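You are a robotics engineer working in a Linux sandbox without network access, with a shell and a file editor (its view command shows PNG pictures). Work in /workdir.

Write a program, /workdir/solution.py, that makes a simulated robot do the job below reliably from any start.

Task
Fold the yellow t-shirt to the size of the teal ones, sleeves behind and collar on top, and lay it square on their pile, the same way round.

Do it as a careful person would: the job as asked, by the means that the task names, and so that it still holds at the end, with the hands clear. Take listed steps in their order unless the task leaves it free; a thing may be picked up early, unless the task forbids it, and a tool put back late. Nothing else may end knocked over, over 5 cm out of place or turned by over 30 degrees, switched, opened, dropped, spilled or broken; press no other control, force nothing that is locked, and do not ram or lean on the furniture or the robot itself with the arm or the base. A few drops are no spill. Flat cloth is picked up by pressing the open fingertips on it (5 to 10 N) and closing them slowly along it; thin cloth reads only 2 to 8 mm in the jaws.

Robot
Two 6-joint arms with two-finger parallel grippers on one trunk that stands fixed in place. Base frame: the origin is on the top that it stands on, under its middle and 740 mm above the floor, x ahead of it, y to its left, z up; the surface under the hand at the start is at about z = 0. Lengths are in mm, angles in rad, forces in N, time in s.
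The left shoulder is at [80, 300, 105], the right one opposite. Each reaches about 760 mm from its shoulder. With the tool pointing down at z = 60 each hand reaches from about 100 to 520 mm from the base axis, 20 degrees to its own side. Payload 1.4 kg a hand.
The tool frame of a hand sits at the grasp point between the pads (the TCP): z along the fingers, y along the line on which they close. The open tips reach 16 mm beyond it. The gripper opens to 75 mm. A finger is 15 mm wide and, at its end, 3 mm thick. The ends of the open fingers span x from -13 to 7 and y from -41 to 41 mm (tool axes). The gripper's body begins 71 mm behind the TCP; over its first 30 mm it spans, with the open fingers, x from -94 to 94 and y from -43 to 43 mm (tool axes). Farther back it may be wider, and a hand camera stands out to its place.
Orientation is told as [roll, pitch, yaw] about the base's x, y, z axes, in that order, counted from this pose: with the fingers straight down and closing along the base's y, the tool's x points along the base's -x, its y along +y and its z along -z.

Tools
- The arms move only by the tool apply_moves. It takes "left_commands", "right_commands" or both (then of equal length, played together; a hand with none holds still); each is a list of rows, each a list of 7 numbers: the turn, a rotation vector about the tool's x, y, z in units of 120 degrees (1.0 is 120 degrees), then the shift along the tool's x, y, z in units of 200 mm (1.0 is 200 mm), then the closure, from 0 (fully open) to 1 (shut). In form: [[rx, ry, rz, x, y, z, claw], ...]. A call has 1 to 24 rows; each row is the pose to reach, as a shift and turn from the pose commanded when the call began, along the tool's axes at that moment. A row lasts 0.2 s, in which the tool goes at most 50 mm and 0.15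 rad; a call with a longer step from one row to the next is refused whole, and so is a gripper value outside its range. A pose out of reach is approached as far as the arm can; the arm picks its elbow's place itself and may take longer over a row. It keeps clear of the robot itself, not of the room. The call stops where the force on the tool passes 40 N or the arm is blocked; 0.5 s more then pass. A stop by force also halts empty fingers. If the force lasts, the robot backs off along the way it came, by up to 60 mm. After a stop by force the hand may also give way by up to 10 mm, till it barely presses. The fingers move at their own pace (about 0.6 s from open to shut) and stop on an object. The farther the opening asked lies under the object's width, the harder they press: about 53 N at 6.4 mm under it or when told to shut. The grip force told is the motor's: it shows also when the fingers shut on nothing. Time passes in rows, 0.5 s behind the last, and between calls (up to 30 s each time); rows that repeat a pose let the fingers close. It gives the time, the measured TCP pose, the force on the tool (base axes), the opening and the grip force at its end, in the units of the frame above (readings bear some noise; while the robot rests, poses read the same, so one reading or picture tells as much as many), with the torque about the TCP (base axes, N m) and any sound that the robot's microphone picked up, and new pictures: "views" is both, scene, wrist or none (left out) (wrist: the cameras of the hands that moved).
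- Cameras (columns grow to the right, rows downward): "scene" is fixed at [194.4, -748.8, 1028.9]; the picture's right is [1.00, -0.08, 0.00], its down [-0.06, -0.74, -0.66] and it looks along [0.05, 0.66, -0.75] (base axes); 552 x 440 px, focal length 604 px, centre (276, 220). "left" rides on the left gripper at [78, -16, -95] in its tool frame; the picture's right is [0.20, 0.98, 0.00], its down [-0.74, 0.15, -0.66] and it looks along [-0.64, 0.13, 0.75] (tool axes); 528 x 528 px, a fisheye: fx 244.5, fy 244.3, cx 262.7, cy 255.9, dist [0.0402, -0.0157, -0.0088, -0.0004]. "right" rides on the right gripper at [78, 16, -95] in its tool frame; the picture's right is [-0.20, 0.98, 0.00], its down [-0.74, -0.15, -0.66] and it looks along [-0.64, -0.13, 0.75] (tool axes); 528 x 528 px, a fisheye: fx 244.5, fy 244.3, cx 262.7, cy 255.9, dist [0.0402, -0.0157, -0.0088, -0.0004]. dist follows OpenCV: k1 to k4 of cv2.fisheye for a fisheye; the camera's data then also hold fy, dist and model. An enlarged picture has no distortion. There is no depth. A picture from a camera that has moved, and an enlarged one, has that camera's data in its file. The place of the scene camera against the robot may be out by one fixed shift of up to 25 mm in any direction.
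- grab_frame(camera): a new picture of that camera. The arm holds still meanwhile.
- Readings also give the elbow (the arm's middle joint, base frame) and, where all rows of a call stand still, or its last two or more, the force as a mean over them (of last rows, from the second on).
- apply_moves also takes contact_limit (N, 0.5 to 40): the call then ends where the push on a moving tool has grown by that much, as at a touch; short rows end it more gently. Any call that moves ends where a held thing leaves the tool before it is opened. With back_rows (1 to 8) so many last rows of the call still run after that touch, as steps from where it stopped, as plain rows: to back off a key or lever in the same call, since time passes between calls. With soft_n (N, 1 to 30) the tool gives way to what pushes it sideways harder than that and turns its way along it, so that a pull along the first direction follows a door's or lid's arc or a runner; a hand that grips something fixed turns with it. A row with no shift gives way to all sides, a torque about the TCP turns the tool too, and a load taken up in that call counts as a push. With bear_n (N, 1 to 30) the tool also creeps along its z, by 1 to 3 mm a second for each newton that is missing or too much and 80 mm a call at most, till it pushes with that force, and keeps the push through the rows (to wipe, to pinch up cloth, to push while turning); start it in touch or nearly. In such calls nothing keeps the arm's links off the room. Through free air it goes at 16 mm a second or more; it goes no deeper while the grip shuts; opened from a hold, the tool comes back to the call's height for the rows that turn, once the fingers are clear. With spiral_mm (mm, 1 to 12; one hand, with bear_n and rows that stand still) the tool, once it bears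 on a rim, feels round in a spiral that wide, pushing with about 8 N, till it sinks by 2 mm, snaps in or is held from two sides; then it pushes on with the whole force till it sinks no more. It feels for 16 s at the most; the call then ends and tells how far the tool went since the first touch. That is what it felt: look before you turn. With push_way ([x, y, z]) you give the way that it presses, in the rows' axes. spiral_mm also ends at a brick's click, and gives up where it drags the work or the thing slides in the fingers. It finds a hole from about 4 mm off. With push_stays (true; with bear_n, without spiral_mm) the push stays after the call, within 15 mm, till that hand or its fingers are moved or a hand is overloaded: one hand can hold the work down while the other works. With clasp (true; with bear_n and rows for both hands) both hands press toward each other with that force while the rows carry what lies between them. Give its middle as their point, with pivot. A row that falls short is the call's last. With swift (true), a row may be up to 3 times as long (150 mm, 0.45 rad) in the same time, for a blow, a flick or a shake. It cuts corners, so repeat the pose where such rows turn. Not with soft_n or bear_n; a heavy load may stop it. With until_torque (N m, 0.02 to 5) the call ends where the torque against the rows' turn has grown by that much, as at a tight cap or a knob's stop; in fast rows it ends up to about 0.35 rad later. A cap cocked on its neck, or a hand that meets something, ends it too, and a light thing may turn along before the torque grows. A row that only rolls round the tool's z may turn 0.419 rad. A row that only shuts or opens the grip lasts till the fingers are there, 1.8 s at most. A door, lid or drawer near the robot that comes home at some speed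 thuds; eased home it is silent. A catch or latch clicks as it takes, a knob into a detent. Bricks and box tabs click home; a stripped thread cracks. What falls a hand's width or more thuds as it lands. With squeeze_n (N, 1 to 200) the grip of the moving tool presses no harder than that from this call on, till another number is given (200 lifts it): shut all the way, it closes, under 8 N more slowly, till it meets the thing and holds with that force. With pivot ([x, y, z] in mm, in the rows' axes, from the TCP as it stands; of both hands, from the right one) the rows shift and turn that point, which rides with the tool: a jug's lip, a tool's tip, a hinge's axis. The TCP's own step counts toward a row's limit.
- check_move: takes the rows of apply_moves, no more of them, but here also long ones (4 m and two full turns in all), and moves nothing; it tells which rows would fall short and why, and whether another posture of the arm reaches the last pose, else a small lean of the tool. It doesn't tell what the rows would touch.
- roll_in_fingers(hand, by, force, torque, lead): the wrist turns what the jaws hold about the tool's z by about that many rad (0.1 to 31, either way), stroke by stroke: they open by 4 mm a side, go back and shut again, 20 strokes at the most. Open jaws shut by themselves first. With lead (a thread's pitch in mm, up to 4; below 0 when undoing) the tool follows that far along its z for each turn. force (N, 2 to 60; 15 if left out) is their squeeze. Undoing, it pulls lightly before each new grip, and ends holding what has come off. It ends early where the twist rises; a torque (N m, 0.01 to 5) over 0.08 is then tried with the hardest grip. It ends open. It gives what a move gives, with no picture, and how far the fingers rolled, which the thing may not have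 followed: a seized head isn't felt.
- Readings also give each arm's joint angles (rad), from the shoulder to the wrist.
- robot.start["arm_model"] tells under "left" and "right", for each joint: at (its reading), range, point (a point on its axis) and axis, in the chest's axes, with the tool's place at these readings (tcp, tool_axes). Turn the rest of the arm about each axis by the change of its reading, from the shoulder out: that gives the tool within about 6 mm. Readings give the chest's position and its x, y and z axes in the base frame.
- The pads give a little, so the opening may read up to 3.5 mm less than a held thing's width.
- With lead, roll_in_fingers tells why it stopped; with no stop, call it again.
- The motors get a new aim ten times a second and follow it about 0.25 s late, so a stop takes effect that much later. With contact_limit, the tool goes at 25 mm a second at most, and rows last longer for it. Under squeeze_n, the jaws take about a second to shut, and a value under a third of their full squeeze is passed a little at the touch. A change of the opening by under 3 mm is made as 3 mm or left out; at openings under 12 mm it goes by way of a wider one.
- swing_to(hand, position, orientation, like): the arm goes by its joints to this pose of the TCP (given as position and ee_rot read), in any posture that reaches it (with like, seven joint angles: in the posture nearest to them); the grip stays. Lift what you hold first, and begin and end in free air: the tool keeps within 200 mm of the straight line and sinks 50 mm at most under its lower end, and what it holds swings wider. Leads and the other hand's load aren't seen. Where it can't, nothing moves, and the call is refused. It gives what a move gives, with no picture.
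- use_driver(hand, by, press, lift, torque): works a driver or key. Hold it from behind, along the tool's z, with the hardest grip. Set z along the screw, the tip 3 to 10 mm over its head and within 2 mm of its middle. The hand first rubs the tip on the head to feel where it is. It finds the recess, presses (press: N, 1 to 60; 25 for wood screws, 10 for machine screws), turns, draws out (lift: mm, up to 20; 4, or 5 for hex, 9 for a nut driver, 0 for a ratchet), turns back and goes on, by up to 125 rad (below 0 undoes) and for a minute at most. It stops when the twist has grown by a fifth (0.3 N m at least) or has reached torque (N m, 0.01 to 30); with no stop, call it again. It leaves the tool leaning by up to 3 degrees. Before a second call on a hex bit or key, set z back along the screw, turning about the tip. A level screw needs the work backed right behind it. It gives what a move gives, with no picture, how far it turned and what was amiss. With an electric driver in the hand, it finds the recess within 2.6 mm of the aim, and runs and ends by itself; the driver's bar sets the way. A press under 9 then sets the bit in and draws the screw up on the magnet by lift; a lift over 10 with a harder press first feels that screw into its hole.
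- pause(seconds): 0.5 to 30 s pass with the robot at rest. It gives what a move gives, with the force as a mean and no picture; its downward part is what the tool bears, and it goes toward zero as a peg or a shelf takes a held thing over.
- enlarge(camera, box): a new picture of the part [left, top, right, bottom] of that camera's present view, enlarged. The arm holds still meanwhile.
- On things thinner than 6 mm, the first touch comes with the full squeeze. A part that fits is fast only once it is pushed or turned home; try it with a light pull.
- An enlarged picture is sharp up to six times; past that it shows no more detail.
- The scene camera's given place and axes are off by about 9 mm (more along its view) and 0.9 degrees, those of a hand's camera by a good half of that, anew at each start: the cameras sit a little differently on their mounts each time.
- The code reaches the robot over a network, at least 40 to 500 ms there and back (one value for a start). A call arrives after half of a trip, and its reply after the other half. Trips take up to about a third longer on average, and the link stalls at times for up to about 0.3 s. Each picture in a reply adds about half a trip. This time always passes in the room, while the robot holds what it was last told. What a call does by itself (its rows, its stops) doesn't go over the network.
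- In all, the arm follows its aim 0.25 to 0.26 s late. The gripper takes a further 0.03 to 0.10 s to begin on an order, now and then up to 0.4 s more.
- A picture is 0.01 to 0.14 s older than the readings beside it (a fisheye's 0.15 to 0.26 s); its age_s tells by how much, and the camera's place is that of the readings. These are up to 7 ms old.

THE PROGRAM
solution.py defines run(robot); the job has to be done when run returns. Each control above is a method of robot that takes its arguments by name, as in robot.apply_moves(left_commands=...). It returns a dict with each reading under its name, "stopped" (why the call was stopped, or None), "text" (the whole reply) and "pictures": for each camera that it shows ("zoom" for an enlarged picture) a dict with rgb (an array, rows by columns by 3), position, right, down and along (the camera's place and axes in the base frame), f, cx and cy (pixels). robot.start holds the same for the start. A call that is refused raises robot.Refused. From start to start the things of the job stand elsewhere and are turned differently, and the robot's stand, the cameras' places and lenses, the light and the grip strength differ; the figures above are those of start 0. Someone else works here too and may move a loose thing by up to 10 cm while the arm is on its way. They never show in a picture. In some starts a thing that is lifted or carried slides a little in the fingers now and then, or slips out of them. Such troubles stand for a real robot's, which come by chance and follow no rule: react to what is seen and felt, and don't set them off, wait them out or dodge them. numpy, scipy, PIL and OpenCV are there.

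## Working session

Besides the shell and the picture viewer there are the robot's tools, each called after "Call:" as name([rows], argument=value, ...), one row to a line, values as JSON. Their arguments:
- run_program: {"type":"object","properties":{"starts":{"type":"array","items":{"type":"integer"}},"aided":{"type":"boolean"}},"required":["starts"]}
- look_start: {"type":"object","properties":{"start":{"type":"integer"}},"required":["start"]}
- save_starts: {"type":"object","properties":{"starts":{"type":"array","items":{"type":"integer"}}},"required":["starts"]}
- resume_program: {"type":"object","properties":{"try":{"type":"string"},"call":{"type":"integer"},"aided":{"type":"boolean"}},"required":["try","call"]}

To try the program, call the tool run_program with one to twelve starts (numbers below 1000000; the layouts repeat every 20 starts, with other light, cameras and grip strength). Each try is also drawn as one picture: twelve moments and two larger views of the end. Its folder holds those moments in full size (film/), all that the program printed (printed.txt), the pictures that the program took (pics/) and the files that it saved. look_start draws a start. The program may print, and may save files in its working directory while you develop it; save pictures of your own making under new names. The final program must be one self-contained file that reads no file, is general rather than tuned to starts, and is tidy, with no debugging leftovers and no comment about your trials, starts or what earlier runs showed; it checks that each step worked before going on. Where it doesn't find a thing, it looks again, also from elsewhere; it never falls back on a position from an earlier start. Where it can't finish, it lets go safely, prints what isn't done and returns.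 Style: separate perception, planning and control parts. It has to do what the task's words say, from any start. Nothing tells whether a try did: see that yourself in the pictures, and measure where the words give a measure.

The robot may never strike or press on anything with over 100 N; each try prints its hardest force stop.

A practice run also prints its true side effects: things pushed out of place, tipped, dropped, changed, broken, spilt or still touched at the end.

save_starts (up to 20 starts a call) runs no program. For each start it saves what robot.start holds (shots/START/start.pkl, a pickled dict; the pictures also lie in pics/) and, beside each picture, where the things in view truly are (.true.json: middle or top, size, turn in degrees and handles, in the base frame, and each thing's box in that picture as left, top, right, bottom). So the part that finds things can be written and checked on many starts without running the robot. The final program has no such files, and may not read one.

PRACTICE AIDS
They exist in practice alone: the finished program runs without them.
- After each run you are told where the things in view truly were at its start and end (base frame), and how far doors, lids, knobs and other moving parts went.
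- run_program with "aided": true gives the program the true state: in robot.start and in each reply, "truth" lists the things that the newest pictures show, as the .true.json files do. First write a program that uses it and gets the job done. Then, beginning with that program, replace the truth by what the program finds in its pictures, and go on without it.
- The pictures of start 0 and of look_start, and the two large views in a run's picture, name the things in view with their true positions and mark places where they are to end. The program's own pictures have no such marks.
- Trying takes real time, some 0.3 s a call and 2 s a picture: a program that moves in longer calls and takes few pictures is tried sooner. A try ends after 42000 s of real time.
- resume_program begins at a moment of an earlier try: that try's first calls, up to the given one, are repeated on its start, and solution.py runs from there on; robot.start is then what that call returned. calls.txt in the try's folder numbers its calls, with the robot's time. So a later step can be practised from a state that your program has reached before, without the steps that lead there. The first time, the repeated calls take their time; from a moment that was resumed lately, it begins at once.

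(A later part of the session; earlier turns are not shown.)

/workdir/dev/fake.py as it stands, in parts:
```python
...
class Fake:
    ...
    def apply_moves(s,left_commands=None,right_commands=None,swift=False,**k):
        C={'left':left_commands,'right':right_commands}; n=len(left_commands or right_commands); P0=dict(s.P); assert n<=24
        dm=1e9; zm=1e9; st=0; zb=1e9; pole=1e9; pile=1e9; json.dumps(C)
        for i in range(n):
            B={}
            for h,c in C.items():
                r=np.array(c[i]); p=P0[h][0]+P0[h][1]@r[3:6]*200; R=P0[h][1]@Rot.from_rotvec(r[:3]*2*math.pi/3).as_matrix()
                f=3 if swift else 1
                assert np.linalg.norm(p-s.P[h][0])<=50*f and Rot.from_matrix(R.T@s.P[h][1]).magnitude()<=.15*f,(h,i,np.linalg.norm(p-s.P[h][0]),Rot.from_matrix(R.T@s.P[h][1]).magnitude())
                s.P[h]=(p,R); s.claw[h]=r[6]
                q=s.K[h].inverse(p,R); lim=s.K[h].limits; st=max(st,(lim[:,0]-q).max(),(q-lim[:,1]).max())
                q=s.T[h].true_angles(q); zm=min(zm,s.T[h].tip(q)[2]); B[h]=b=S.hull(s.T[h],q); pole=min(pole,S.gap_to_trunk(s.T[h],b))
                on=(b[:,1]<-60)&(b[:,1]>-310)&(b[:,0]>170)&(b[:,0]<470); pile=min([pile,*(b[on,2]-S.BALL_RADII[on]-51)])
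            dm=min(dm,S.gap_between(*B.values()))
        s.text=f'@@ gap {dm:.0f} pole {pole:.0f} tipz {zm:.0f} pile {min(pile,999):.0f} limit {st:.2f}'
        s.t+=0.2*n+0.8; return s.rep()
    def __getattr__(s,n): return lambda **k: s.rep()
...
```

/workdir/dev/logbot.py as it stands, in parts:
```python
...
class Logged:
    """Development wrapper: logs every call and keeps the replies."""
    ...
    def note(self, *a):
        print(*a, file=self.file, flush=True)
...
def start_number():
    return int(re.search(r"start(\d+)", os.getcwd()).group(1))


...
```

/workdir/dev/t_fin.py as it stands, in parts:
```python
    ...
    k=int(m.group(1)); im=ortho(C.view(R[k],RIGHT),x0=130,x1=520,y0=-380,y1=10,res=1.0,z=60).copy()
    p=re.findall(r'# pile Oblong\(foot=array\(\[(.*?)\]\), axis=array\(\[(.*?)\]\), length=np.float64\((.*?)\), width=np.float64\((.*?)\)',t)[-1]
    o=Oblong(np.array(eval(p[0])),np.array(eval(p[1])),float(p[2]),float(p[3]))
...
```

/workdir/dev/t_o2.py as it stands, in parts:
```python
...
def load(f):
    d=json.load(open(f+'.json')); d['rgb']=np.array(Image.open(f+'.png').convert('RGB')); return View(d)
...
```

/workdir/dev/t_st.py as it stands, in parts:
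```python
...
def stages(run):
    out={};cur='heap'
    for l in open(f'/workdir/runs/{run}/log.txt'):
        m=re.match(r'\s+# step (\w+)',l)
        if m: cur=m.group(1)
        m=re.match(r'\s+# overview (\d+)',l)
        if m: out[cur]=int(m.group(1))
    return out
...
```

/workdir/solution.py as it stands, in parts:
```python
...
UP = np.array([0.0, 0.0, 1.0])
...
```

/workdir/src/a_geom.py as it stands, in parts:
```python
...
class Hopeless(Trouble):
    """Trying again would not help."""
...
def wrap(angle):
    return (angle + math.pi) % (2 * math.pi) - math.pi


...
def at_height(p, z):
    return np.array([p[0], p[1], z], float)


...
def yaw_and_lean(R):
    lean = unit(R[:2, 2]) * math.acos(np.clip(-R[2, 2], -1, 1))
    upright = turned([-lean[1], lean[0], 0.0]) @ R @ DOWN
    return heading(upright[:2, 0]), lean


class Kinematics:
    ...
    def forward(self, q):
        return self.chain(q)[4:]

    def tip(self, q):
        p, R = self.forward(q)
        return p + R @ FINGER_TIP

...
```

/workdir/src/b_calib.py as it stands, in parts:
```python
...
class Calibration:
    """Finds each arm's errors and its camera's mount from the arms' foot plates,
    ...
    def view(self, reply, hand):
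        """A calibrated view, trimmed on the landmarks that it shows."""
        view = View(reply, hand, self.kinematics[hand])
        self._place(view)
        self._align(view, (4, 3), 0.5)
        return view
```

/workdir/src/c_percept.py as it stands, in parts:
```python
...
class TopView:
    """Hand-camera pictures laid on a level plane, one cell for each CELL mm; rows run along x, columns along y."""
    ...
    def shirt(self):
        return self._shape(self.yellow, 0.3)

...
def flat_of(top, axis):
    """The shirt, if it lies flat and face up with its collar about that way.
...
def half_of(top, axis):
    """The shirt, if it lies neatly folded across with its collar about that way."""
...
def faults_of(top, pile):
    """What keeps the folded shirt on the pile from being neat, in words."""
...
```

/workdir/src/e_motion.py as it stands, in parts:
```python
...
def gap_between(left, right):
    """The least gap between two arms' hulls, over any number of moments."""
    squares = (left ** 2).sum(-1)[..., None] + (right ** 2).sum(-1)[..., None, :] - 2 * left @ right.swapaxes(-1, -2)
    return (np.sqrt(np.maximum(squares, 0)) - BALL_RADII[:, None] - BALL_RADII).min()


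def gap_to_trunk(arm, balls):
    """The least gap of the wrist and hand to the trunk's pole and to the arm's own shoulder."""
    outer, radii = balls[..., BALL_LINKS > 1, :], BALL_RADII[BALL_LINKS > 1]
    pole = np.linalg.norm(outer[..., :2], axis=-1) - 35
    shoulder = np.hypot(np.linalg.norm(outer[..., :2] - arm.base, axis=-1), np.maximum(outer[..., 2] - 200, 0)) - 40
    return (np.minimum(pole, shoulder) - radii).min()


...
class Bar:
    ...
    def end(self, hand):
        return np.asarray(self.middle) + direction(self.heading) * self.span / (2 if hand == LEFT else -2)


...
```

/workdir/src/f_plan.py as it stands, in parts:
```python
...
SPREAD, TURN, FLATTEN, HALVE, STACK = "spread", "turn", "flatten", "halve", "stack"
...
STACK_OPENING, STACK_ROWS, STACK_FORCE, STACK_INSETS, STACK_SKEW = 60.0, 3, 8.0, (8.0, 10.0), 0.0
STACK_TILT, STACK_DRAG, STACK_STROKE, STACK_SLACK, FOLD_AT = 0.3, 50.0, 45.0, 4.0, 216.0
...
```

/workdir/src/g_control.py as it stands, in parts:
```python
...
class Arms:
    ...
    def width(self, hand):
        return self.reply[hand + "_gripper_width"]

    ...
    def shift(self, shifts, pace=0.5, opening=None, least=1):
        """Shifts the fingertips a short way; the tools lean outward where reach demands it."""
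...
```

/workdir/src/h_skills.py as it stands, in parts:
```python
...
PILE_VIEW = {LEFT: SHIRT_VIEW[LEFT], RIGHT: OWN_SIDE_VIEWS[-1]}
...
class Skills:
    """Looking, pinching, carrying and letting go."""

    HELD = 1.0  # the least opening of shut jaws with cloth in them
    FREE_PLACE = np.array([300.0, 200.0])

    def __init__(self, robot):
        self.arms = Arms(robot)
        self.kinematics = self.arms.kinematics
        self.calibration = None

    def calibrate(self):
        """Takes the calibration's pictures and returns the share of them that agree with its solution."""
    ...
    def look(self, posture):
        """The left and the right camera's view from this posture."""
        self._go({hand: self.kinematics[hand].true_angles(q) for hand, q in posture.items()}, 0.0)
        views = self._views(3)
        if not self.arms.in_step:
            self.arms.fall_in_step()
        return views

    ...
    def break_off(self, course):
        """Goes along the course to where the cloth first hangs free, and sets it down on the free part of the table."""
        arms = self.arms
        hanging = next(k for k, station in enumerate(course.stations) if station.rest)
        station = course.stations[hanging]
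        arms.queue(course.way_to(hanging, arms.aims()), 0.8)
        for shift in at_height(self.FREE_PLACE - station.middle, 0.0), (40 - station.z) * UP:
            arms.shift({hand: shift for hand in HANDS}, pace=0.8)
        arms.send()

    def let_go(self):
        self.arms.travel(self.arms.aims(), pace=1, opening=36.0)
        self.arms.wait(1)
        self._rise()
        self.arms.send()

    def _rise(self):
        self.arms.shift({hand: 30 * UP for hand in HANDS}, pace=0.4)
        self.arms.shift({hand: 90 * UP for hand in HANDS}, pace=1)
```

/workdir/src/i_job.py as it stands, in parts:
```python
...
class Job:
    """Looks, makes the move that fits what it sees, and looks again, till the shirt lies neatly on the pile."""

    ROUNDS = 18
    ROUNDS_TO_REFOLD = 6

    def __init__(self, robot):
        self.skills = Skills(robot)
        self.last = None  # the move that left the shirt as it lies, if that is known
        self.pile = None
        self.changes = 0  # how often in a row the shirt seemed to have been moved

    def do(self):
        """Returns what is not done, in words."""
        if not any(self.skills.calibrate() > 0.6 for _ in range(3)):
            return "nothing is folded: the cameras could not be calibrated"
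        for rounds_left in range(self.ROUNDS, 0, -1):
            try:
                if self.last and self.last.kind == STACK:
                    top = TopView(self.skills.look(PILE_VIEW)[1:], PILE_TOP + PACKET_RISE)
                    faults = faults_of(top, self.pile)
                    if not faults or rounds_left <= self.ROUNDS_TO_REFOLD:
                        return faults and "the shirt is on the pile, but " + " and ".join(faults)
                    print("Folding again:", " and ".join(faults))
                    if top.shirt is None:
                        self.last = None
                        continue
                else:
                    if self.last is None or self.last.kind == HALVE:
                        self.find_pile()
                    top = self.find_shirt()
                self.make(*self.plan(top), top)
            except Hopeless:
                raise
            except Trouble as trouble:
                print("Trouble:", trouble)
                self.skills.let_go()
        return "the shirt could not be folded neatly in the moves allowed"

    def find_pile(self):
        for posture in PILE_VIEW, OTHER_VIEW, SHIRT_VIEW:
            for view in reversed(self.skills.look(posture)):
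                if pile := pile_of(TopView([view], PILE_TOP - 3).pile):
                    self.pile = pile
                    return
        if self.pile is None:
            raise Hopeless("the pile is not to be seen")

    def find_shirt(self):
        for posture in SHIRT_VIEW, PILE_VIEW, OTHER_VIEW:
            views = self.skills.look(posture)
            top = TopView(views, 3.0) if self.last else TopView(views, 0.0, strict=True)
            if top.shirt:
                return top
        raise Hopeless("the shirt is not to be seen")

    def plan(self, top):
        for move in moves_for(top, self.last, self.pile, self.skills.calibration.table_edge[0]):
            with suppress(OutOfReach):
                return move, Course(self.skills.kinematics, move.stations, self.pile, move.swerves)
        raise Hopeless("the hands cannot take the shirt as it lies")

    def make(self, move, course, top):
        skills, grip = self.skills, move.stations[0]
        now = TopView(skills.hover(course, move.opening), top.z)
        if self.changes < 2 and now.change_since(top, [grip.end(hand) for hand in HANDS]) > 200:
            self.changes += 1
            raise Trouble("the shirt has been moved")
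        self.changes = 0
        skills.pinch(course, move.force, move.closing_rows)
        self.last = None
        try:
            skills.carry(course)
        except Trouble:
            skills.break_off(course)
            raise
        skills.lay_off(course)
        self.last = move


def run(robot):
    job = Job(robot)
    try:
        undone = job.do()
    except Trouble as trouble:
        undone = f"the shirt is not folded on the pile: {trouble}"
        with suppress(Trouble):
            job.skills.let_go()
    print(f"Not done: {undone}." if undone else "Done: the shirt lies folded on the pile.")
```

```bash
cd /workdir; sed -i 's/for hand in HANDS\]) > 200:/for hand in HANDS]) > 400:/' src/i_job.py
python3 - <<'E'
s=open('/workdir/dev/logbot.py').read()
s=s[:s.index('def run(robot):')]+'''plain_run = run


def run(robot):
    global print
    import builtins
    bot = Logged(robot)
    def print(*a, **k):
        builtins.print(*a, **k)
        if not k: bot.note("   # print", *a)
    globals().update(VARIANTS.get(start_number(), {})); bot.note("   # variant", VARIANTS.get(start_number()))
    def wrap_method(cls, name, before=None, after=None):
        old = getattr(cls, name)
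        def new(self, *a, **k):
            if before: before(self, *a, **k)
            r = old(self, *a, **k)
            if after: after(self, r, *a, **k)
            return r
        setattr(cls, name, new)
    def state(A, *_, **k):
        aims, K = A.aims(), A.kinematics
        bot.note("   # at", *[f"{h[0]} tip {A.tip(h).round()} err {(A.tip(h) - K[h].tip(aims[h])).round()} w {A.width(h)}" for h in HANDS])
    def step(J, move, course, top):
        K, st = J.skills.kinematics, move.stations
        bot.note("   # step", move.kind, f"cost {course.cost:.1f} gap {course.gap:.0f}", *[f"{h[0]} {st[0].end(h).round()} swerve {wrap(2 * (yaw_and_lean(K[h].forward(course.paths[h][0])[1])[0] - st[0].heading)) / 2:.2f}" for h in HANDS])
    def seen(J, top):
        bot.note("   # overview", bot.n, "area", round(top.shirt.area), f"print {top.print_share:.2f}", *([flat_of(top, J.last.axis)] if J.last and J.last.kind == FLATTEN else [half_of(top, J.last.axis)] if J.last and J.last.kind == HALVE else []))
    wrap_method(Arms, "send", after=state)
    wrap_method(Job, "make", before=step)
    wrap_method(Job, "find_shirt", after=seen)
    wrap_method(Job, "find_pile", after=lambda J, r: bot.note("   # pile", J.pile))
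    wrap_method(Skills, "calibrate", after=lambda S, r: (bot.note("   # agree", r, S.calibration.table_edge), pickle.dump((S.calibration.errors, S.calibration.table_edge), open("calibration.pkl", "wb"))))
    old_faults = faults_of
    def faults(top, pile):
        bot.note("   # final", bot.n, old_faults(top, pile)); return old_faults(top, pile)
    globals()["faults_of"] = faults
    experiment(bot, wrap_method)
    try:
        plain_run(bot)
        bot.grab_frame(camera="scene")
    except Exception:
        print(traceback.format_exc()[-900:])
    print("sim", bot.n, "calls, real", round(time.time() - bot.t0))
'''
open('/workdir/dev/logbot.py','w').write(s)
E
cat > dev/e7.py <<'E'


VARIANTS = {
    2: dict(STACK_SKEW=8.0), 3: dict(STACK_SKEW=8.0, STACK_ROWS=6), 4: dict(STACK_OPENING=50.0), 5: dict(STACK_ROWS=6),
    6: dict(STACK_OPENING=50.0, STACK_SKEW=8.0), 7: dict(STACK_INSETS=(12.0, 14.0)), 8: dict(STACK_SLACK=10.0),
    9: dict(STACK_FORCE=11.0), 10: dict(STACK_TILT=0.0), 11: dict(STACK_STROKE=20.0)}


def experiment(bot, wrap_method):
    Job.ROUNDS, Job.ROUNDS_TO_REFOLD = 9, 3
E
cat > dev/f7.py <<'E'
import importlib, types
sys.path.insert(0,'/workdir/dev')
from t_st import load, stages, TopView as RealTop
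R,K,C=load('009_start3'); st=stages('009_start3')
T=lambda k,hands=S.HANDS,**o:RealTop([C.view(R[k],h) for h in hands],**o)
tops={k:T(v,z=0 if k=='heap' else 3,strict=k=='heap') for k,v in st.items()}
pile=T(13,['right'],z=48); final=T(46,['right'],z=65)
S.Calibration.add_fingertips=lambda *a:None
def solve(s,*a): s.table_edge=np.array([510.,0]); return 1
S.Calibration.solve=solve; S.View=lambda *a:None; S.Calibration.view=lambda *a:None
R6,_,C6=load('009_start6'); bad=RealTop([C6.view(R6[stages('009_start6')['half']],h) for h in S.HANDS],z=3)
seq=[tops[k] for k in ('heap','spread','turn','flatten')]+([bad] if n%2 else [tops['half']])+[tops[k] for k in ('spread','turn','flatten','half')]
class Hov: change_since=lambda *a:0
state={'hover':False}
old=S.Skills.hover
def hover(*a): state['hover']=True; return old(*a)
S.Skills.hover=hover
def TV(views,z=0,strict=False):
    if state['hover']: state['hover']=False; return Hov()
    return pile if z==48 else final if z==65 else seq.pop(0)
S.TopView=TV
if len(sys.argv)>3:
    k=int(sys.argv[3]); oldr=Fake.rep; cnt=[0]
    def rep(s):
        r=oldr(s); cnt[0]+=1
        if cnt[0]==k: r['stopped']='test stop'
        return r
    Fake.rep=rep
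E
cat > dev/mk.sh <<'E'
#!/bin/sh
cd /workdir; python3 dev/build.py solution.py a_geom.py b_calib.py c_percept.py e_motion.py f_plan.py g_control.py h_skills.py i_job.py "$@"
E
chmod +x dev/mk.sh; dev/mk.sh dev/logbot.py dev/e7.py; python3 dev/fake.py 0 f7.py | grep -v "# at" | sed 's/np.float64//g; s/array//g' | cut -c1-170
```

```text
Folding again: its edges are off the pile's
Not done: the shirt could not be folded neatly in the moves allowed.
sim 70 calls, real 14
   # variant None
1  rows 7 t=2.2 | l [277.0, 238.7, 178.5]  | r [276.8, -238.9, 178.2]    @@ gap 393 pole 117 tipz 115 pile 61 limit 0.00
2  rows 7 t=4.4 | l [351.1, 213.4, 517.0]  | r [350.2, -212.8, 516.9]    @@ gap 338 pole 166 tipz 240 pile 169 limit 0.00
3  rows 17 t=8.6 | l [265.8, 160.5, 170.7]  | r [262.5, -438.3, 333.4]    @@ gap 266 pole 102 tipz 157 pile 319 limit 0.00
4  rows 8 t=11.0 | l [290.0, -132.4, 223.2]  | r [262.5, -438.3, 333.4]    @@ gap 185 pole 108 tipz 141 pile 105 limit 0.00
5  rows 11 t=14.0 | l [189.9, -55.1, 220.7]  | r [262.5, -438.3, 333.4]    @@ gap 174 pole 68 tipz 188 pile 122 limit 0.00
6  rows 6 t=16.0 | l [295.9, -71.6, 472.3]  | r [262.5, -438.3, 333.4]    @@ gap 183 pole 125 tipz 278 pile 207 limit 0.00
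7  rows 13 t=19.4 | l [262.6, 438.2, 333.4]  | r [265.5, -160.8, 170.2]    @@ gap 266 pole 102 tipz 157 pile 93 limit 0.00
8  rows 8 t=21.8 | l [262.6, 438.2, 333.4]  | r [289.0, 132.3, 222.2]    @@ gap 184 pole 107 tipz 140 pile 76 limit 0.00
9  rows 11 t=24.8 | l [262.6, 438.2, 333.4]  | r [189.0, 54.9, 219.7]    @@ gap 174 pole 67 tipz 186 pile 304 limit 0.00
10  rows 6 t=26.8 | l [262.6, 438.2, 333.4]  | r [294.5, 72.0, 471.5]    @@ gap 182 pole 124 tipz 277 pile 359 limit 0.00
11 swing_to rows 0 t=27.8 | l [262.7, 438.4, 333.1]  | r [294.5, 72.0, 471.5] 
12 swing_to rows 0 t=28.8 | l [262.7, 438.4, 333.1]  | r [295.8, 71.4, 471.9] 
   # agree 1 [510.   0.]
13  rows 9 t=31.4 | l [361.3, 263.9, 516.8]  | r [351.0, -213.6, 516.9]    @@ gap 290 pole 165 tipz 343 pile 392 limit 0.00
   # pile Oblong(foot=([ 414.23, -172.15]), axis=([-1.  , -0.04]), length=(212.48511072203522), width=(170.10957261232315))
14  rows 6 t=33.4 | l [361.3, 263.9, 516.8]  | r [295.8, 71.4, 471.9]    @@ gap 161 pole 145 tipz 458 pile 397 limit 0.00
   # overview 14 area 27476 print 0.00
   # step spread cost 0.4 gap 35 l [360. 262.] swerve -0.00 r [179. 153.] swerve -0.30
15  rows 10 t=36.2 | l [356.7, 261.4, 64.1]  | r [175.4, 156.8, 66.0]    @@ gap 24 pole 91 tipz 47 pile 312 limit 0.00
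16  rows 16 t=40.2 | l [354.2, 264.1, 8.2]  | r [173.0, 146.8, -0.2]    @@ gap 36 pole 105 tipz -25 pile 229 limit 0.00
17  rows 18 t=44.6 | l [425.1, 357.5, 373.3]  | r [400.2, -26.6, 372.6]    @@ gap 35 pole 71 tipz 2 pile 238 limit 0.00
18  rows 4 t=46.2 | l [478.9, 399.5, 372.2]  | r [446.3, -67.7, 371.9]    @@ gap 252 pole 231 tipz 360 pile 302 limit 0.00
19  rows 21 t=51.2 | l [199.3, 424.0, 29.5]  | r [144.5, -22.8, 32.6]    @@ gap 167 pole 69 tipz 12 pile 66 limit 0.00
20  rows 17 t=55.4 | l [361.3, 263.9, 516.8]  | r [295.8, 71.4, 471.9]    @@ gap 160 pole 38 tipz 12 pile 341 limit 0.00
   # overview 20 area 104867 print 0.87
   # step turn cost 1.7 gap 40 l [466. 313.] swerve -0.00 r [449.  38.] swerve 0.00
21  rows 12 t=58.6 | l [464.3, 322.0, 61.0]  | r [451.0, 37.6, 60.3]    @@ gap 164 pole 153 tipz 47 pile 73 limit 0.00
22  rows 16 t=62.6 | l [460.0, 331.3, -9.6]  | r [439.4, 26.9, -10.9]    @@ gap 194 pole 312 tipz -31 pile 5 limit 0.00
23  rows 19 t=67.2 | l [469.5, 327.3, 457.0]  | r [284.9, 113.6, 461.2]    @@ gap 138 pole 120 tipz 2 pile 28 limit 0.00
24  rows 18 t=71.6 | l [469.6, 6.7, 20.1]  | r [189.6, 50.9, 26.1]    @@ gap 40 pole 105 tipz 7 pile 287 limit 0.00
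25  rows 17 t=75.8 | l [361.3, 263.9, 516.8]  | r [295.8, 71.4, 471.9]    @@ gap 40 pole 88 tipz 7 pile 322 limit 0.00
   # overview 25 area 79281 print 0.70
   # step flatten cost 1.7 gap 32 l [200.  37.] swerve 0.30 r [472.   0.] swerve -0.30
26  rows 13 t=79.2 | l [195.5, 34.2, 155.6]  | r [291.5, -426.8, 331.4]    @@ gap 213 pole 38 tipz 137 pile 314 limit 0.00
27  rows 13 t=82.6 | l [194.9, 32.3, 65.5]  | r [471.2, 4.7, 61.1]    @@ gap 30 pole 38 tipz 47 pile 122 limit 0.00
28  rows 18 t=87.0 | l [187.9, 42.0, 9.4]  | r [453.2, -2.0, -11.9]    @@ gap 39 pole 35 tipz -33 pile 116 limit 0.00
29  rows 13 t=90.4 | l [305.2, 216.8, 291.4]  | r [449.8, -32.6, 290.9]    @@ gap 46 pole 38 tipz 2 pile 122 limit 0.00
30  rows 13 t=93.8 | l [545.2, 284.1, 449.0]  | r [526.5, -7.5, 445.7]    @@ gap 144 pole 159 tipz 300 pile 294 limit 0.00
31  rows 22 t=99.0 | l [207.8, 373.7, 23.4]  | r [117.9, 111.6, 28.1]    @@ gap 53 pole 33 tipz 7 pile 158 limit 0.00
32  rows 24 t=104.6 | l [361.3, 263.9, 516.8]  | r [295.8, 71.4, 471.9]    @@ gap 32 pole 8 tipz 7 pile 357 limit 0.00
   # overview 32 area 128677 print 1.02 Oblong(foot=([136.32, 241.25]), axis=([ 0.96, -0.27]), length=430.0, width=(313.1280173593885))
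   # step halve cost 0.1 gap 66 l [385. 325.] swerve 0.00 r [303.  39.] swerve 0.00
33  rows 12 t=107.8 | l [382.5, 324.9, 63.6]  | r [300.9, 39.8, 65.1]    @@ gap 72 pole 134 tipz 47 pile 180 limit 0.00
34  rows 14 t=111.4 | l [375.5, 327.9, 6.2]  | r [298.0, 39.6, 2.4]    @@ gap 67 pole 209 tipz -20 pile 174 limit 0.00
35  rows 15 t=115.2 | l [549.9, 299.7, 262.5]  | r [512.5, -2.4, 261.6]    @@ gap 72 pole 209 tipz 2 pile 150 limit 0.00
36  rows 19 t=119.8 | l [275.5, 365.7, 26.1]  | r [178.4, 85.5, 29.2]    @@ gap 66 pole 82 tipz 9 pile 117 limit 0.00
37  rows 22 t=125.0 | l [361.3, 263.9, 516.8]  | r [351.0, -213.6, 516.9]    @@ gap 66 pole 49 tipz 9 pile 262 limit 0.00
   # pile Oblong(foot=([ 414.23, -172.15]), axis=([-1.  , -0.04]), length=(212.48511072203522), width=(170.10957261232315))
38  rows 6 t=127.0 | l [361.3, 263.9, 516.8]  | r [295.8, 71.4, 471.9]    @@ gap 161 pole 145 tipz 458 pile 397 limit 0.00
   # overview 38 area 76141 print 1.08 Half(foot=([219.68, 227.83]), axis=([ 0.96, -0.29]), length=(214.35110352548944), width=314.0, hem=(214.29109167741652))
   # step stack cost 1.1 gap 37 l [201. 141.] swerve 0.30 r [389.  83.] swerve 0.00
39  rows 14 t=130.6 | l [193.8, 137.6, 154.4]  | r [290.8, -422.0, 332.2]    @@ gap 213 pole 83 tipz 139 pile 314 limit 0.00
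40  rows 14 t=134.2 | l [193.6, 134.9, 64.4]  | r [386.8, 87.9, 64.4]    @@ gap 23 pole 81 tipz 49 pile 148 limit 0.00
41  rows 15 t=138.0 | l [181.1, 146.0, 7.8]  | r [371.5, 78.9, -7.9]    @@ gap 36 pole 82 tipz -30 pile 150 limit 0.00
42  rows 16 t=142.0 | l [292.3, 210.5, 334.2]  | r [360.0, 10.7, 337.0]    @@ gap 37 pole 39 tipz 4 pile 160 limit 0.00
43  rows 18 t=146.4 | l [401.0, -50.9, 376.4]  | r [200.9, -79.2, 377.9]    @@ gap 81 pole 69 tipz 327 pile 293 limit 0.00
44  rows 12 t=149.6 | l [412.4, -253.2, 225.0]  | r [211.4, -269.6, 227.9]    @@ gap 54 pole 42 tipz 214 pile 142 limit 0.00
45  rows 12 t=152.8 | l [408.8, -95.4, 78.1]  | r [202.1, -105.3, 84.0]    @@ gap 40 pole 45 tipz 66 pile 2 limit 0.00
46  rows 14 t=156.4 | l [424.0, 56.3, 261.0]  | r [256.8, -59.4, 259.4]    @@ gap 47 pole 40 tipz 66 pile 3 limit 0.00
47  rows 13 t=159.8 | l [361.3, 263.9, 516.8]  | r [351.0, -213.6, 516.9]    @@ gap 138 pole 122 tipz 265 pile 199 limit 0.00
   # final 47 ["its edges are off the pile's"]
   # print Folding again: its edges are off the pile's
   # step spread cost 1.2 gap 40 l [ 236. -114.] swerve 0.00 r [ 243. -274.] swerve 0.30
48  rows 16 t=163.8 | l [236.2, -110.6, 132.4]  | r [240.7, -277.2, 129.6]    @@ gap 40 pole 74 tipz 114 pile 57 limit 0.00
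49  rows 17 t=168.0 | l [226.9, -88.6, 57.8]  | r [235.6, -278.0, 77.6]    @@ gap 39 pole 85 tipz 32 pile -23 limit 0.00
50  rows 20 t=172.8 | l [419.0, 263.7, 371.0]  | r [410.6, 75.5, 372.0]    @@ gap 40 pole 70 tipz 69 pile 12 limit 0.00
51  rows 4 t=174.4 | l [469.9, 263.7, 370.5]  | r [460.3, 76.1, 370.3]    @@ gap 119 pole 226 tipz 360 pile 287 limit 0.00
52  rows 21 t=179.4 | l [183.5, 284.5, 27.0]  | r [163.0, 125.1, 31.8]    @@ gap 46 pole 52 tipz 12 pile 172 limit 0.00
53  rows 21 t=184.4 | l [361.3, 263.9, 516.8]  | r [295.8, 71.4, 471.9]    @@ gap 45 pole 47 tipz 12 pile 350 limit 0.27
   # overview 53 area 104867 print 0.87
   # step turn cost 1.7 gap 40 l [466. 313.] swerve -0.00 r [449.  38.] swerve 0.00
54  rows 12 t=187.6 | l [464.3, 322.0, 61.0]  | r [451.0, 37.6, 60.3]    @@ gap 164 pole 153 tipz 47 pile 73 limit 0.00
55  rows 16 t=191.6 | l [460.0, 331.3, -9.6]  | r [439.4, 26.9, -10.9]    @@ gap 194 pole 312 tipz -31 pile 5 limit 0.00
56  rows 19 t=196.2 | l [469.5, 327.3, 457.0]  | r [284.9, 113.6, 461.2]    @@ gap 138 pole 120 tipz 2 pile 28 limit 0.00
57  rows 18 t=200.6 | l [469.6, 6.7, 20.1]  | r [189.6, 50.9, 26.1]    @@ gap 40 pole 105 tipz 7 pile 287 limit 0.00
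58  rows 17 t=204.8 | l [361.3, 263.9, 516.8]  | r [295.8, 71.4, 471.9]    @@ gap 40 pole 88 tipz 7 pile 322 limit 0.00
   # overview 58 area 79281 print 0.70
   # step flatten cost 1.7 gap 32 l [200.  37.] swerve 0.30 r [472.   0.] swerve -0.30
59  rows 13 t=208.2 | l [195.5, 34.2, 155.6]  | r [291.5, -426.8, 331.4]    @@ gap 213 pole 38 tipz 137 pile 314 limit 0.00
60  rows 13 t=211.6 | l [194.9, 32.3, 65.5]  | r [471.2, 4.7, 61.1]    @@ gap 30 pole 38 tipz 47 pile 122 limit 0.00
61  rows 18 t=216.0 | l [187.9, 42.0, 9.4]  | r [453.2, -2.0, -11.9]    @@ gap 39 pole 35 tipz -33 pile 116 limit 0.00
62  rows 13 t=219.4 | l [305.2, 216.8, 291.4]  | r [449.8, -32.6, 290.9]    @@ gap 46 pole 38 tipz 2 pile 122 limit 0.00
63  rows 13 t=222.8 | l [545.2, 284.1, 449.0]  | r [526.5, -7.5, 445.7]    @@ gap 144 pole 159 tipz 300 pile 294 limit 0.00
64  rows 22 t=228.0 | l [207.8, 373.7, 23.4]  | r [117.9, 111.6, 28.1]    @@ gap 53 pole 33 tipz 7 pile 158 limit 0.00
65  rows 24 t=233.6 | l [361.3, 263.9, 516.8]  | r [295.8, 71.4, 471.9]    @@ gap 32 pole 8 tipz 7 pile 357 limit 0.00
   # overview 65 area 128677 print 1.02 Oblong(foot=([136.32, 241.25]), axis=([ 0.96, -0.27]), length=430.0, width=(313.1280173593885))
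   # step halve cost 0.1 gap 66 l [385. 325.] swerve 0.00 r [303.  39.] swerve 0.00
66  rows 12 t=236.8 | l [382.5, 324.9, 63.6]  | r [300.9, 39.8, 65.1]    @@ gap 72 pole 134 tipz 47 pile 180 limit 0.00
67  rows 14 t=240.4 | l [375.5, 327.9, 6.2]  | r [298.0, 39.6, 2.4]    @@ gap 67 pole 209 tipz -20 pile 174 limit 0.00
68  rows 15 t=244.2 | l [549.9, 299.7, 262.5]  | r [512.5, -2.4, 261.6]    @@ gap 72 pole 209 tipz 2 pile 150 limit 0.00
69  rows 19 t=248.8 | l [275.5, 365.7, 26.1]  | r [178.4, 85.5, 29.2]    @@ gap 66 pole 82 tipz 9 pile 117 limit 0.00
   # print Not done: the shirt could not be folded neatly in the moves allowed.
70 grab_frame rows 0 t=248.8 | l [275.5, 365.7, 26.1]  | r [178.4, 85.5, 29.2] 
   # print sim 70 calls, real 14
```

```bash
cd /workdir; python3 - <<'E'
p='src/i_job.py'; s=open(p).read()
a=s.index('    ROUNDS = 18'); b=s.index('    def find_pile')
s=s[:a]+'''    ROUNDS = 18
    ROUNDS_TO_REFOLD = 6

    def __init__(self, robot):
        self.skills = Skills(robot)
        self.last = None  # the move that left the shirt as it lies, if that is known
        self.pile = None
        self.changes = 0  # how often in a row the shirt seemed to have been moved

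    def do(self):
        """Returns the faults that the shirt on the pile still has; raises Trouble if it does not get there."""
        if not any(self.skills.calibrate() > 0.6 for _ in range(3)):
            raise Hopeless("the cameras could not be calibrated")
        for rounds_left in range(self.ROUNDS, -1, -1):
            try:
                top = None
                if self.last and self.last.kind == STACK:
                    top = TopView(self.skills.look(PILE_VIEW)[1:], PILE_TOP + PACKET_RISE)
                    faults = faults_of(top, self.pile)
                    if not faults or rounds_left < self.ROUNDS_TO_REFOLD:
                        return faults
                    print("Folding the shirt again, as", " and ".join(faults))
                elif self.last is None or self.last.kind == HALVE:
                    self.find_pile()
                if rounds_left:
                    self.make_move(top if top and top.shirt else self.find_shirt())
            except Hopeless:
                raise
            except Trouble as trouble:
                print("Looking again, as", trouble)
                self.skills.let_go()
        raise Hopeless("too many moves went wrong")

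'''+s[b:]
s=s.replace('''    def make(self, move, course, top):
        skills, grip = self.skills, move.stations[0]
''','''    def make_move(self, top):
        move, course = self.plan(top)
        skills, grip = self.skills, move.stations[0]
''')
a=s.index('def run(robot)')
s=s[:a]+'''def run(robot):
    job = Job(robot)
    try:
        faults = job.do()
    except Trouble as trouble:
        with suppress(Trouble):
            job.skills.let_go()
        print(f"Not done: the shirt is not folded on the pile, as {trouble}.")
    else:
        print(f"Not done: the shirt is on the pile, but {' and '.join(faults)}." if faults else "Done.")
'''
open(p,'w').write(s)
p='dev/logbot.py'; s=open(p).read()
s=s.replace('def step(J, move, course, top):\n','def step(J, r, top):\n        move, course = r\n').replace('wrap_method(Job, "make", before=step)','wrap_method(Job, "plan", after=step)')
open(p,'w').write(s)
p='dev/fake.py'; s=open(p).read()
s=s.replace("            dm=min(dm,S.gap_between(*B.values()))\n","            dm=min(dm,S.gap_between(*B.values()))\n            if os.environ.get('V') and min(S.gap_to_trunk(s.T[h],B[h]) for h in B)<22: print('row',i,'t',round(s.t),[(round(S.gap_to_trunk(s.T[h],B[h])),s.P[h][0].round()) for h in B])\n")
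open(p,'w').write(s)
E
dev/mk.sh dev/logbot.py dev/e7.py; V=1 python3 dev/fake.py 1 f7.py | grep -v "# at" | sed 's/np.float64//g; s/array//g' | cut -c1-170 | awk '/^row/||/^3[89] /||/^4[0-5] /||/#/' | head -50
```

```text
row 3 t 99 [(69, ([189., 380.,  23.])), (22, ([ 99., 118.,  28.]))]
row 4 t 99 [(69, ([189., 380.,  38.])), (22, ([ 99., 119.,  43.]))]
row 5 t 99 [(69, ([189., 380.,  53.])), (22, ([100., 118.,  58.]))]
row 6 t 99 [(67, ([189., 380.,  90.])), (17, ([100., 120.,  95.]))]
row 7 t 99 [(58, ([188., 379., 111.])), (13, ([101., 120., 117.]))]
row 8 t 99 [(51, ([190., 380., 125.])), (10, ([101., 120., 131.]))]
row 9 t 99 [(44, ([190., 380., 142.])), (8, ([101., 120., 148.]))]
row 10 t 99 [(55, ([203., 378., 170.])), (17, ([118., 128., 170.]))]
row 3 t 193 [(69, ([189., 380.,  23.])), (22, ([ 99., 118.,  28.]))]
row 4 t 193 [(69, ([189., 380.,  38.])), (22, ([ 99., 119.,  43.]))]
row 5 t 193 [(69, ([189., 380.,  53.])), (22, ([100., 118.,  58.]))]
row 6 t 193 [(67, ([189., 380.,  90.])), (17, ([100., 120.,  95.]))]
row 7 t 193 [(58, ([188., 379., 111.])), (13, ([101., 120., 117.]))]
row 8 t 193 [(51, ([190., 380., 125.])), (10, ([101., 120., 131.]))]
row 9 t 193 [(44, ([190., 380., 142.])), (8, ([101., 120., 148.]))]
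row 10 t 193 [(55, ([203., 378., 170.])), (17, ([118., 128., 170.]))]
   # variant None
   # agree 1 [510.   0.]
   # pile Oblong(foot=([ 414.23, -172.15]), axis=([-1.  , -0.04]), length=(212.48511072203522), width=(170.10957261232315))
   # overview 14 area 27476 print 0.00
   # step spread cost 0.4 gap 36 l [360. 262.] swerve 0.00 r [179. 153.] swerve -0.30
   # overview 20 area 104867 print 0.87
   # step turn cost 1.7 gap 40 l [466. 313.] swerve 0.00 r [449.  38.] swerve 0.00
   # overview 25 area 79281 print 0.70
   # step flatten cost 1.6 gap 32 l [200.  37.] swerve 0.30 r [472.   0.] swerve -0.30
   # overview 32 area 128677 print 1.02 Oblong(foot=([136.32, 241.25]), axis=([ 0.96, -0.27]), length=430.0, width=(313.1280173593885))
   # step halve cost 0.1 gap 66 l [385. 325.] swerve 0.00 r [303.  39.] swerve 0.00
   # pile Oblong(foot=([ 414.23, -172.15]), axis=([-1.  , -0.04]), length=(212.48511072203522), width=(170.10957261232315))
38  rows 6 t=127.0 | l [361.3, 264.1, 516.9]  | r [295.8, 71.6, 471.8]    @@ gap 161 pole 145 tipz 458 pile 397 limit 0.00
   # overview 38 area 76794 print 1.11 None
   # step spread cost 0.3 gap 54 l [422. 284.] swerve 0.00 r [347.  67.] swerve 0.00
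39  rows 11 t=130.0 | l [419.9, 284.1, 65.1]  | r [346.7, 67.5, 65.4]    @@ gap 56 pole 148 tipz 49 pile 200 limit 0.00
40  rows 16 t=134.0 | l [412.5, 288.1, 5.6]  | r [336.6, 55.5, -2.1]    @@ gap 58 pole 233 tipz -24 pile 20 limit 0.00
41  rows 16 t=138.0 | l [420.2, 289.7, 373.6]  | r [408.0, 40.9, 371.9]    @@ gap 59 pole 195 tipz 4 pile 202 limit 0.00
42  rows 4 t=139.6 | l [470.4, 289.8, 372.9]  | r [457.2, 41.0, 370.6]    @@ gap 126 pole 236 tipz 360 pile 279 limit 0.00
43  rows 21 t=144.6 | l [187.3, 312.4, 27.3]  | r [158.9, 90.1, 31.9]    @@ gap 54 pole 32 tipz 12 pile 111 limit 0.00
44  rows 19 t=149.2 | l [361.3, 264.1, 516.9]  | r [295.8, 71.6, 471.8]    @@ gap 54 pole 23 tipz 12 pile 369 limit 0.00
   # overview 44 area 104867 print 0.87
   # step turn cost 1.7 gap 40 l [466. 313.] swerve 0.00 r [449.  38.] swerve 0.00
45  rows 12 t=152.4 | l [464.3, 322.0, 61.0]  | r [451.0, 37.5, 60.3]    @@ gap 164 pole 153 tipz 47 pile 73 limit 0.00
   # overview 49 area 79281 print 0.70
   # step flatten cost 1.6 gap 32 l [200.  37.] swerve 0.30 r [472.   0.] swerve -0.30
   # overview 56 area 128677 print 1.02 Oblong(foot=([136.32, 241.25]), axis=([ 0.96, -0.27]), length=430.0, width=(313.1280173593885))
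   # step halve cost 0.1 gap 66 l [385. 325.] swerve 0.00 r [303.  39.] swerve 0.00
   # pile Oblong(foot=([ 414.23, -172.15]), axis=([-1.  , -0.04]), length=(212.48511072203522), width=(170.10957261232315))
   # overview 62 area 76141 print 1.08 Half(foot=([219.68, 227.83]), axis=([ 0.96, -0.29]), length=(214.35110352548944), width=314.0, hem=(214.29109167741652))
   # step stack cost 1.1 gap 37 l [201. 141.] swerve 0.30 r [389.  83.] swerve 0.00
   # final 71 ["its edges are off the pile's"]
   # print Not done: the shirt is on the pile, but its edges are off the pile's.
   # print sim 72 calls, real 11
```

```bash
cd /workdir; sed -i 's/self.arms.shift({hand: 90 \* UP for hand in HANDS}, pace=1)/self.arms.shift({hand: np.array([25.0, 0.0, 90.0]) for hand in HANDS}, pace=1)/' src/h_skills.py
cat > dev/e7.py <<'E'


VARIANTS = {
    14: dict(STACK_SKEW=8.0), 15: dict(STACK_SKEW=8.0, STACK_ROWS=6), 16: dict(STACK_OPENING=50.0), 17: dict(STACK_ROWS=6),
    18: dict(STACK_OPENING=50.0, STACK_SKEW=8.0), 19: dict(STACK_INSETS=(12.0, 14.0)), 20: dict(STACK_SLACK=10.0),
    21: dict(STACK_FORCE=11.0), 22: dict(STACK_TILT=0.0), 23: dict(STACK_STROKE=20.0)}


def experiment(bot, wrap_method):
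    Job.ROUNDS, Job.ROUNDS_TO_REFOLD = 9, 5
E
dev/mk.sh dev/logbot.py dev/e7.py; V=1 python3 dev/fake.py 0 f7.py 18 | grep -v "# at" | sed 's/np.float64//g; s/array//g' | cut -c1-150 | awk '/^row/||/^1[6-9] /||/^2[0-3] /||/print /' | head -30
```

```text
row 3 t 103 [(69, ([189., 380.,  23.])), (22, ([ 99., 118.,  28.]))]
row 4 t 103 [(69, ([189., 380.,  38.])), (22, ([ 99., 119.,  43.]))]
row 5 t 103 [(69, ([189., 380.,  53.])), (22, ([100., 118.,  58.]))]
   # overview 14 area 27476 print 0.00
16  rows 16 t=40.2 | l [354.2, 264.1, 8.2]  | r [173.0, 146.8, -0.2]    @@ gap 36 pole 105 tipz -25 pile 229 limit 0.00
17  rows 18 t=44.6 | l [425.1, 357.5, 373.3]  | r [400.2, -26.6, 372.6]    @@ gap 35 pole 71 tipz 2 pile 238 limit 0.00
18  rows 4 t=46.2 | l [478.9, 399.5, 372.2]  | r [446.3, -67.7, 371.9]   STOP test stop @@ gap 252 pole 231 tipz 360 pile 302 limit 0.00
19  rows 15 t=50.0 | l [306.3, 393.2, 53.9]  | r [276.9, 9.5, 54.7]    @@ gap 217 pole 84 tipz 40 pile -15 limit 0.00
   # print Looking again, as test stop
20  rows 7 t=52.2 | l [330.5, 390.2, 174.4]  | r [303.3, 6.9, 175.8]    @@ gap 220 pole 86 tipz 40 pile -15 limit 0.00
21  rows 12 t=55.4 | l [361.2, 264.0, 516.8]  | r [350.9, -213.5, 516.9]    @@ gap 231 pole 159 tipz 192 pile 133 limit 0.00
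22 swing_to rows 0 t=56.4 | l [361.3, 263.9, 516.8]  | r [350.9, -213.5, 516.9] 
23 swing_to rows 0 t=57.4 | l [361.3, 263.9, 516.8]  | r [351.0, -213.6, 516.9] 
   # overview 24 area 104867 print 0.87
   # overview 29 area 79281 print 0.70
   # overview 36 area 128677 print 1.02 Oblong(foot=([136.32, 241.25]), axis=([ 0.96, -0.27]), length=430.0, width=(313.1280173593885))
   # overview 42 area 76141 print 1.08 Half(foot=([219.68, 227.83]), axis=([ 0.96, -0.29]), length=(214.35110352548944), width=314.0, hem=(214.2910916
   # print Not done: the shirt is on the pile, but its edges are off the pile's.
   # print sim 52 calls, real 8
```

```bash
cd /workdir; python3 - <<'E'
p='src/h_skills.py'; s=open(p).read()
s=s.replace('''        for shift in at_height(self.FREE_PLACE - station.middle, 0.0), (40 - station.z) * UP:
            arms.shift({hand: shift for hand in HANDS}, pace=0.8)
''','''        goal = replace(station, middle=self.FREE_PLACE, span=min(station.span, 280.0))
        arms.shift({hand: at_height(goal.end(hand) - station.end(hand), 0.0) for hand in HANDS}, pace=0.8)
        arms.shift({hand: (40 - station.z) * UP for hand in HANDS}, pace=0.8)
''')
open(p,'w').write(s)
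E
dev/mk.sh dev/logbot.py dev/e7.py; for k in 18 23 30 35 42 44; do python3 dev/fake.py 0 f7.py $k | grep -A1 STOP | tail -1| cut -c1-150; python3 dev/fake.py 0 f7.py $k | grep -A3 STOP | grep "^$((k+1)) " | cut -c1-150; done
```

```text
19  rows 15 t=50.0 | l [305.5, 341.7, 54.8]  | r [280.0, 59.4, 54.9]    @@ gap 118 pole 65 tipz 40 pile -12 limit 0.00
19  rows 15 t=50.0 | l [305.5, 341.7, 54.8]  | r [280.0, 59.4, 54.9]    @@ gap 118 pole 65 tipz 40 pile -12 limit 0.00
24  rows 15 t=71.2 | l [386.1, 305.7, 49.6]  | r [195.5, 97.4, 55.8]    @@ gap 137 pole 32 tipz 40 pile 424 limit 0.00
24  rows 15 t=71.2 | l [386.1, 305.7, 49.6]  | r [195.5, 97.4, 55.8]    @@ gap 137 pole 32 tipz 40 pile 424 limit 0.00
31  rows 19 t=98.8 | l [304.6, 349.2, 53.1]  | r [275.6, 61.0, 51.4]    @@ gap 152 pole 46 tipz 40 pile 315 limit 0.06
31  rows 19 t=98.8 | l [304.6, 349.2, 53.1]  | r [275.6, 61.0, 51.4]    @@ gap 152 pole 46 tipz 40 pile 315 limit 0.06
36  rows 14 t=118.8 | l [312.6, 342.3, 55.1]  | r [273.2, 61.7, 56.0]    @@ gap 122 pole 94 tipz 40 pile 25 limit 0.00
36  rows 14 t=118.8 | l [312.6, 342.3, 55.1]  | r [273.2, 61.7, 56.0]    @@ gap 122 pole 94 tipz 40 pile 25 limit 0.00
43  rows 13 t=145.4 | l [263.4, 304.2, 49.0]  | r [326.9, 104.8, 55.5]    @@ gap 134 pole 49 tipz 40 pile 167 limit 0.00
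43  rows 13 t=145.4 | l [263.4, 304.2, 49.0]  | r [326.9, 104.8, 55.5]    @@ gap 134 pole 49 tipz 40 pile 167 limit 0.00
45  rows 17 t=153.8 | l [340.7, 184.6, 352.4]  | r [310.2, -26.0, 355.6]    @@ gap 63 pole 61 tipz 235 pile 162 limit 0.00
45  rows 17 t=153.8 | l [340.7, 184.6, 352.4]  | r [310.2, -26.0, 355.6]    @@ gap 63 pole 61 tipz 235 pile 162 limit 0.00
```

```bash
cd /workdir; sed -i 's/FREE_PLACE = np.array(\[300.0, 200.0\])/FREE_PLACE = np.array([310.0, 220.0])/' src/h_skills.py; dev/mk.sh dev/logbot.py dev/e7.py; python3 dev/fake.py 0 f7.py | tail -3 | cut -c1-150
```

```text
   # print Not done: the shirt is on the pile, but its edges are off the pile's.
48 grab_frame rows 0 t=159.8 | l [361.3, 263.9, 516.8]  | r [351.0, -213.6, 516.9] 
   # print sim 48 calls, real 7
```

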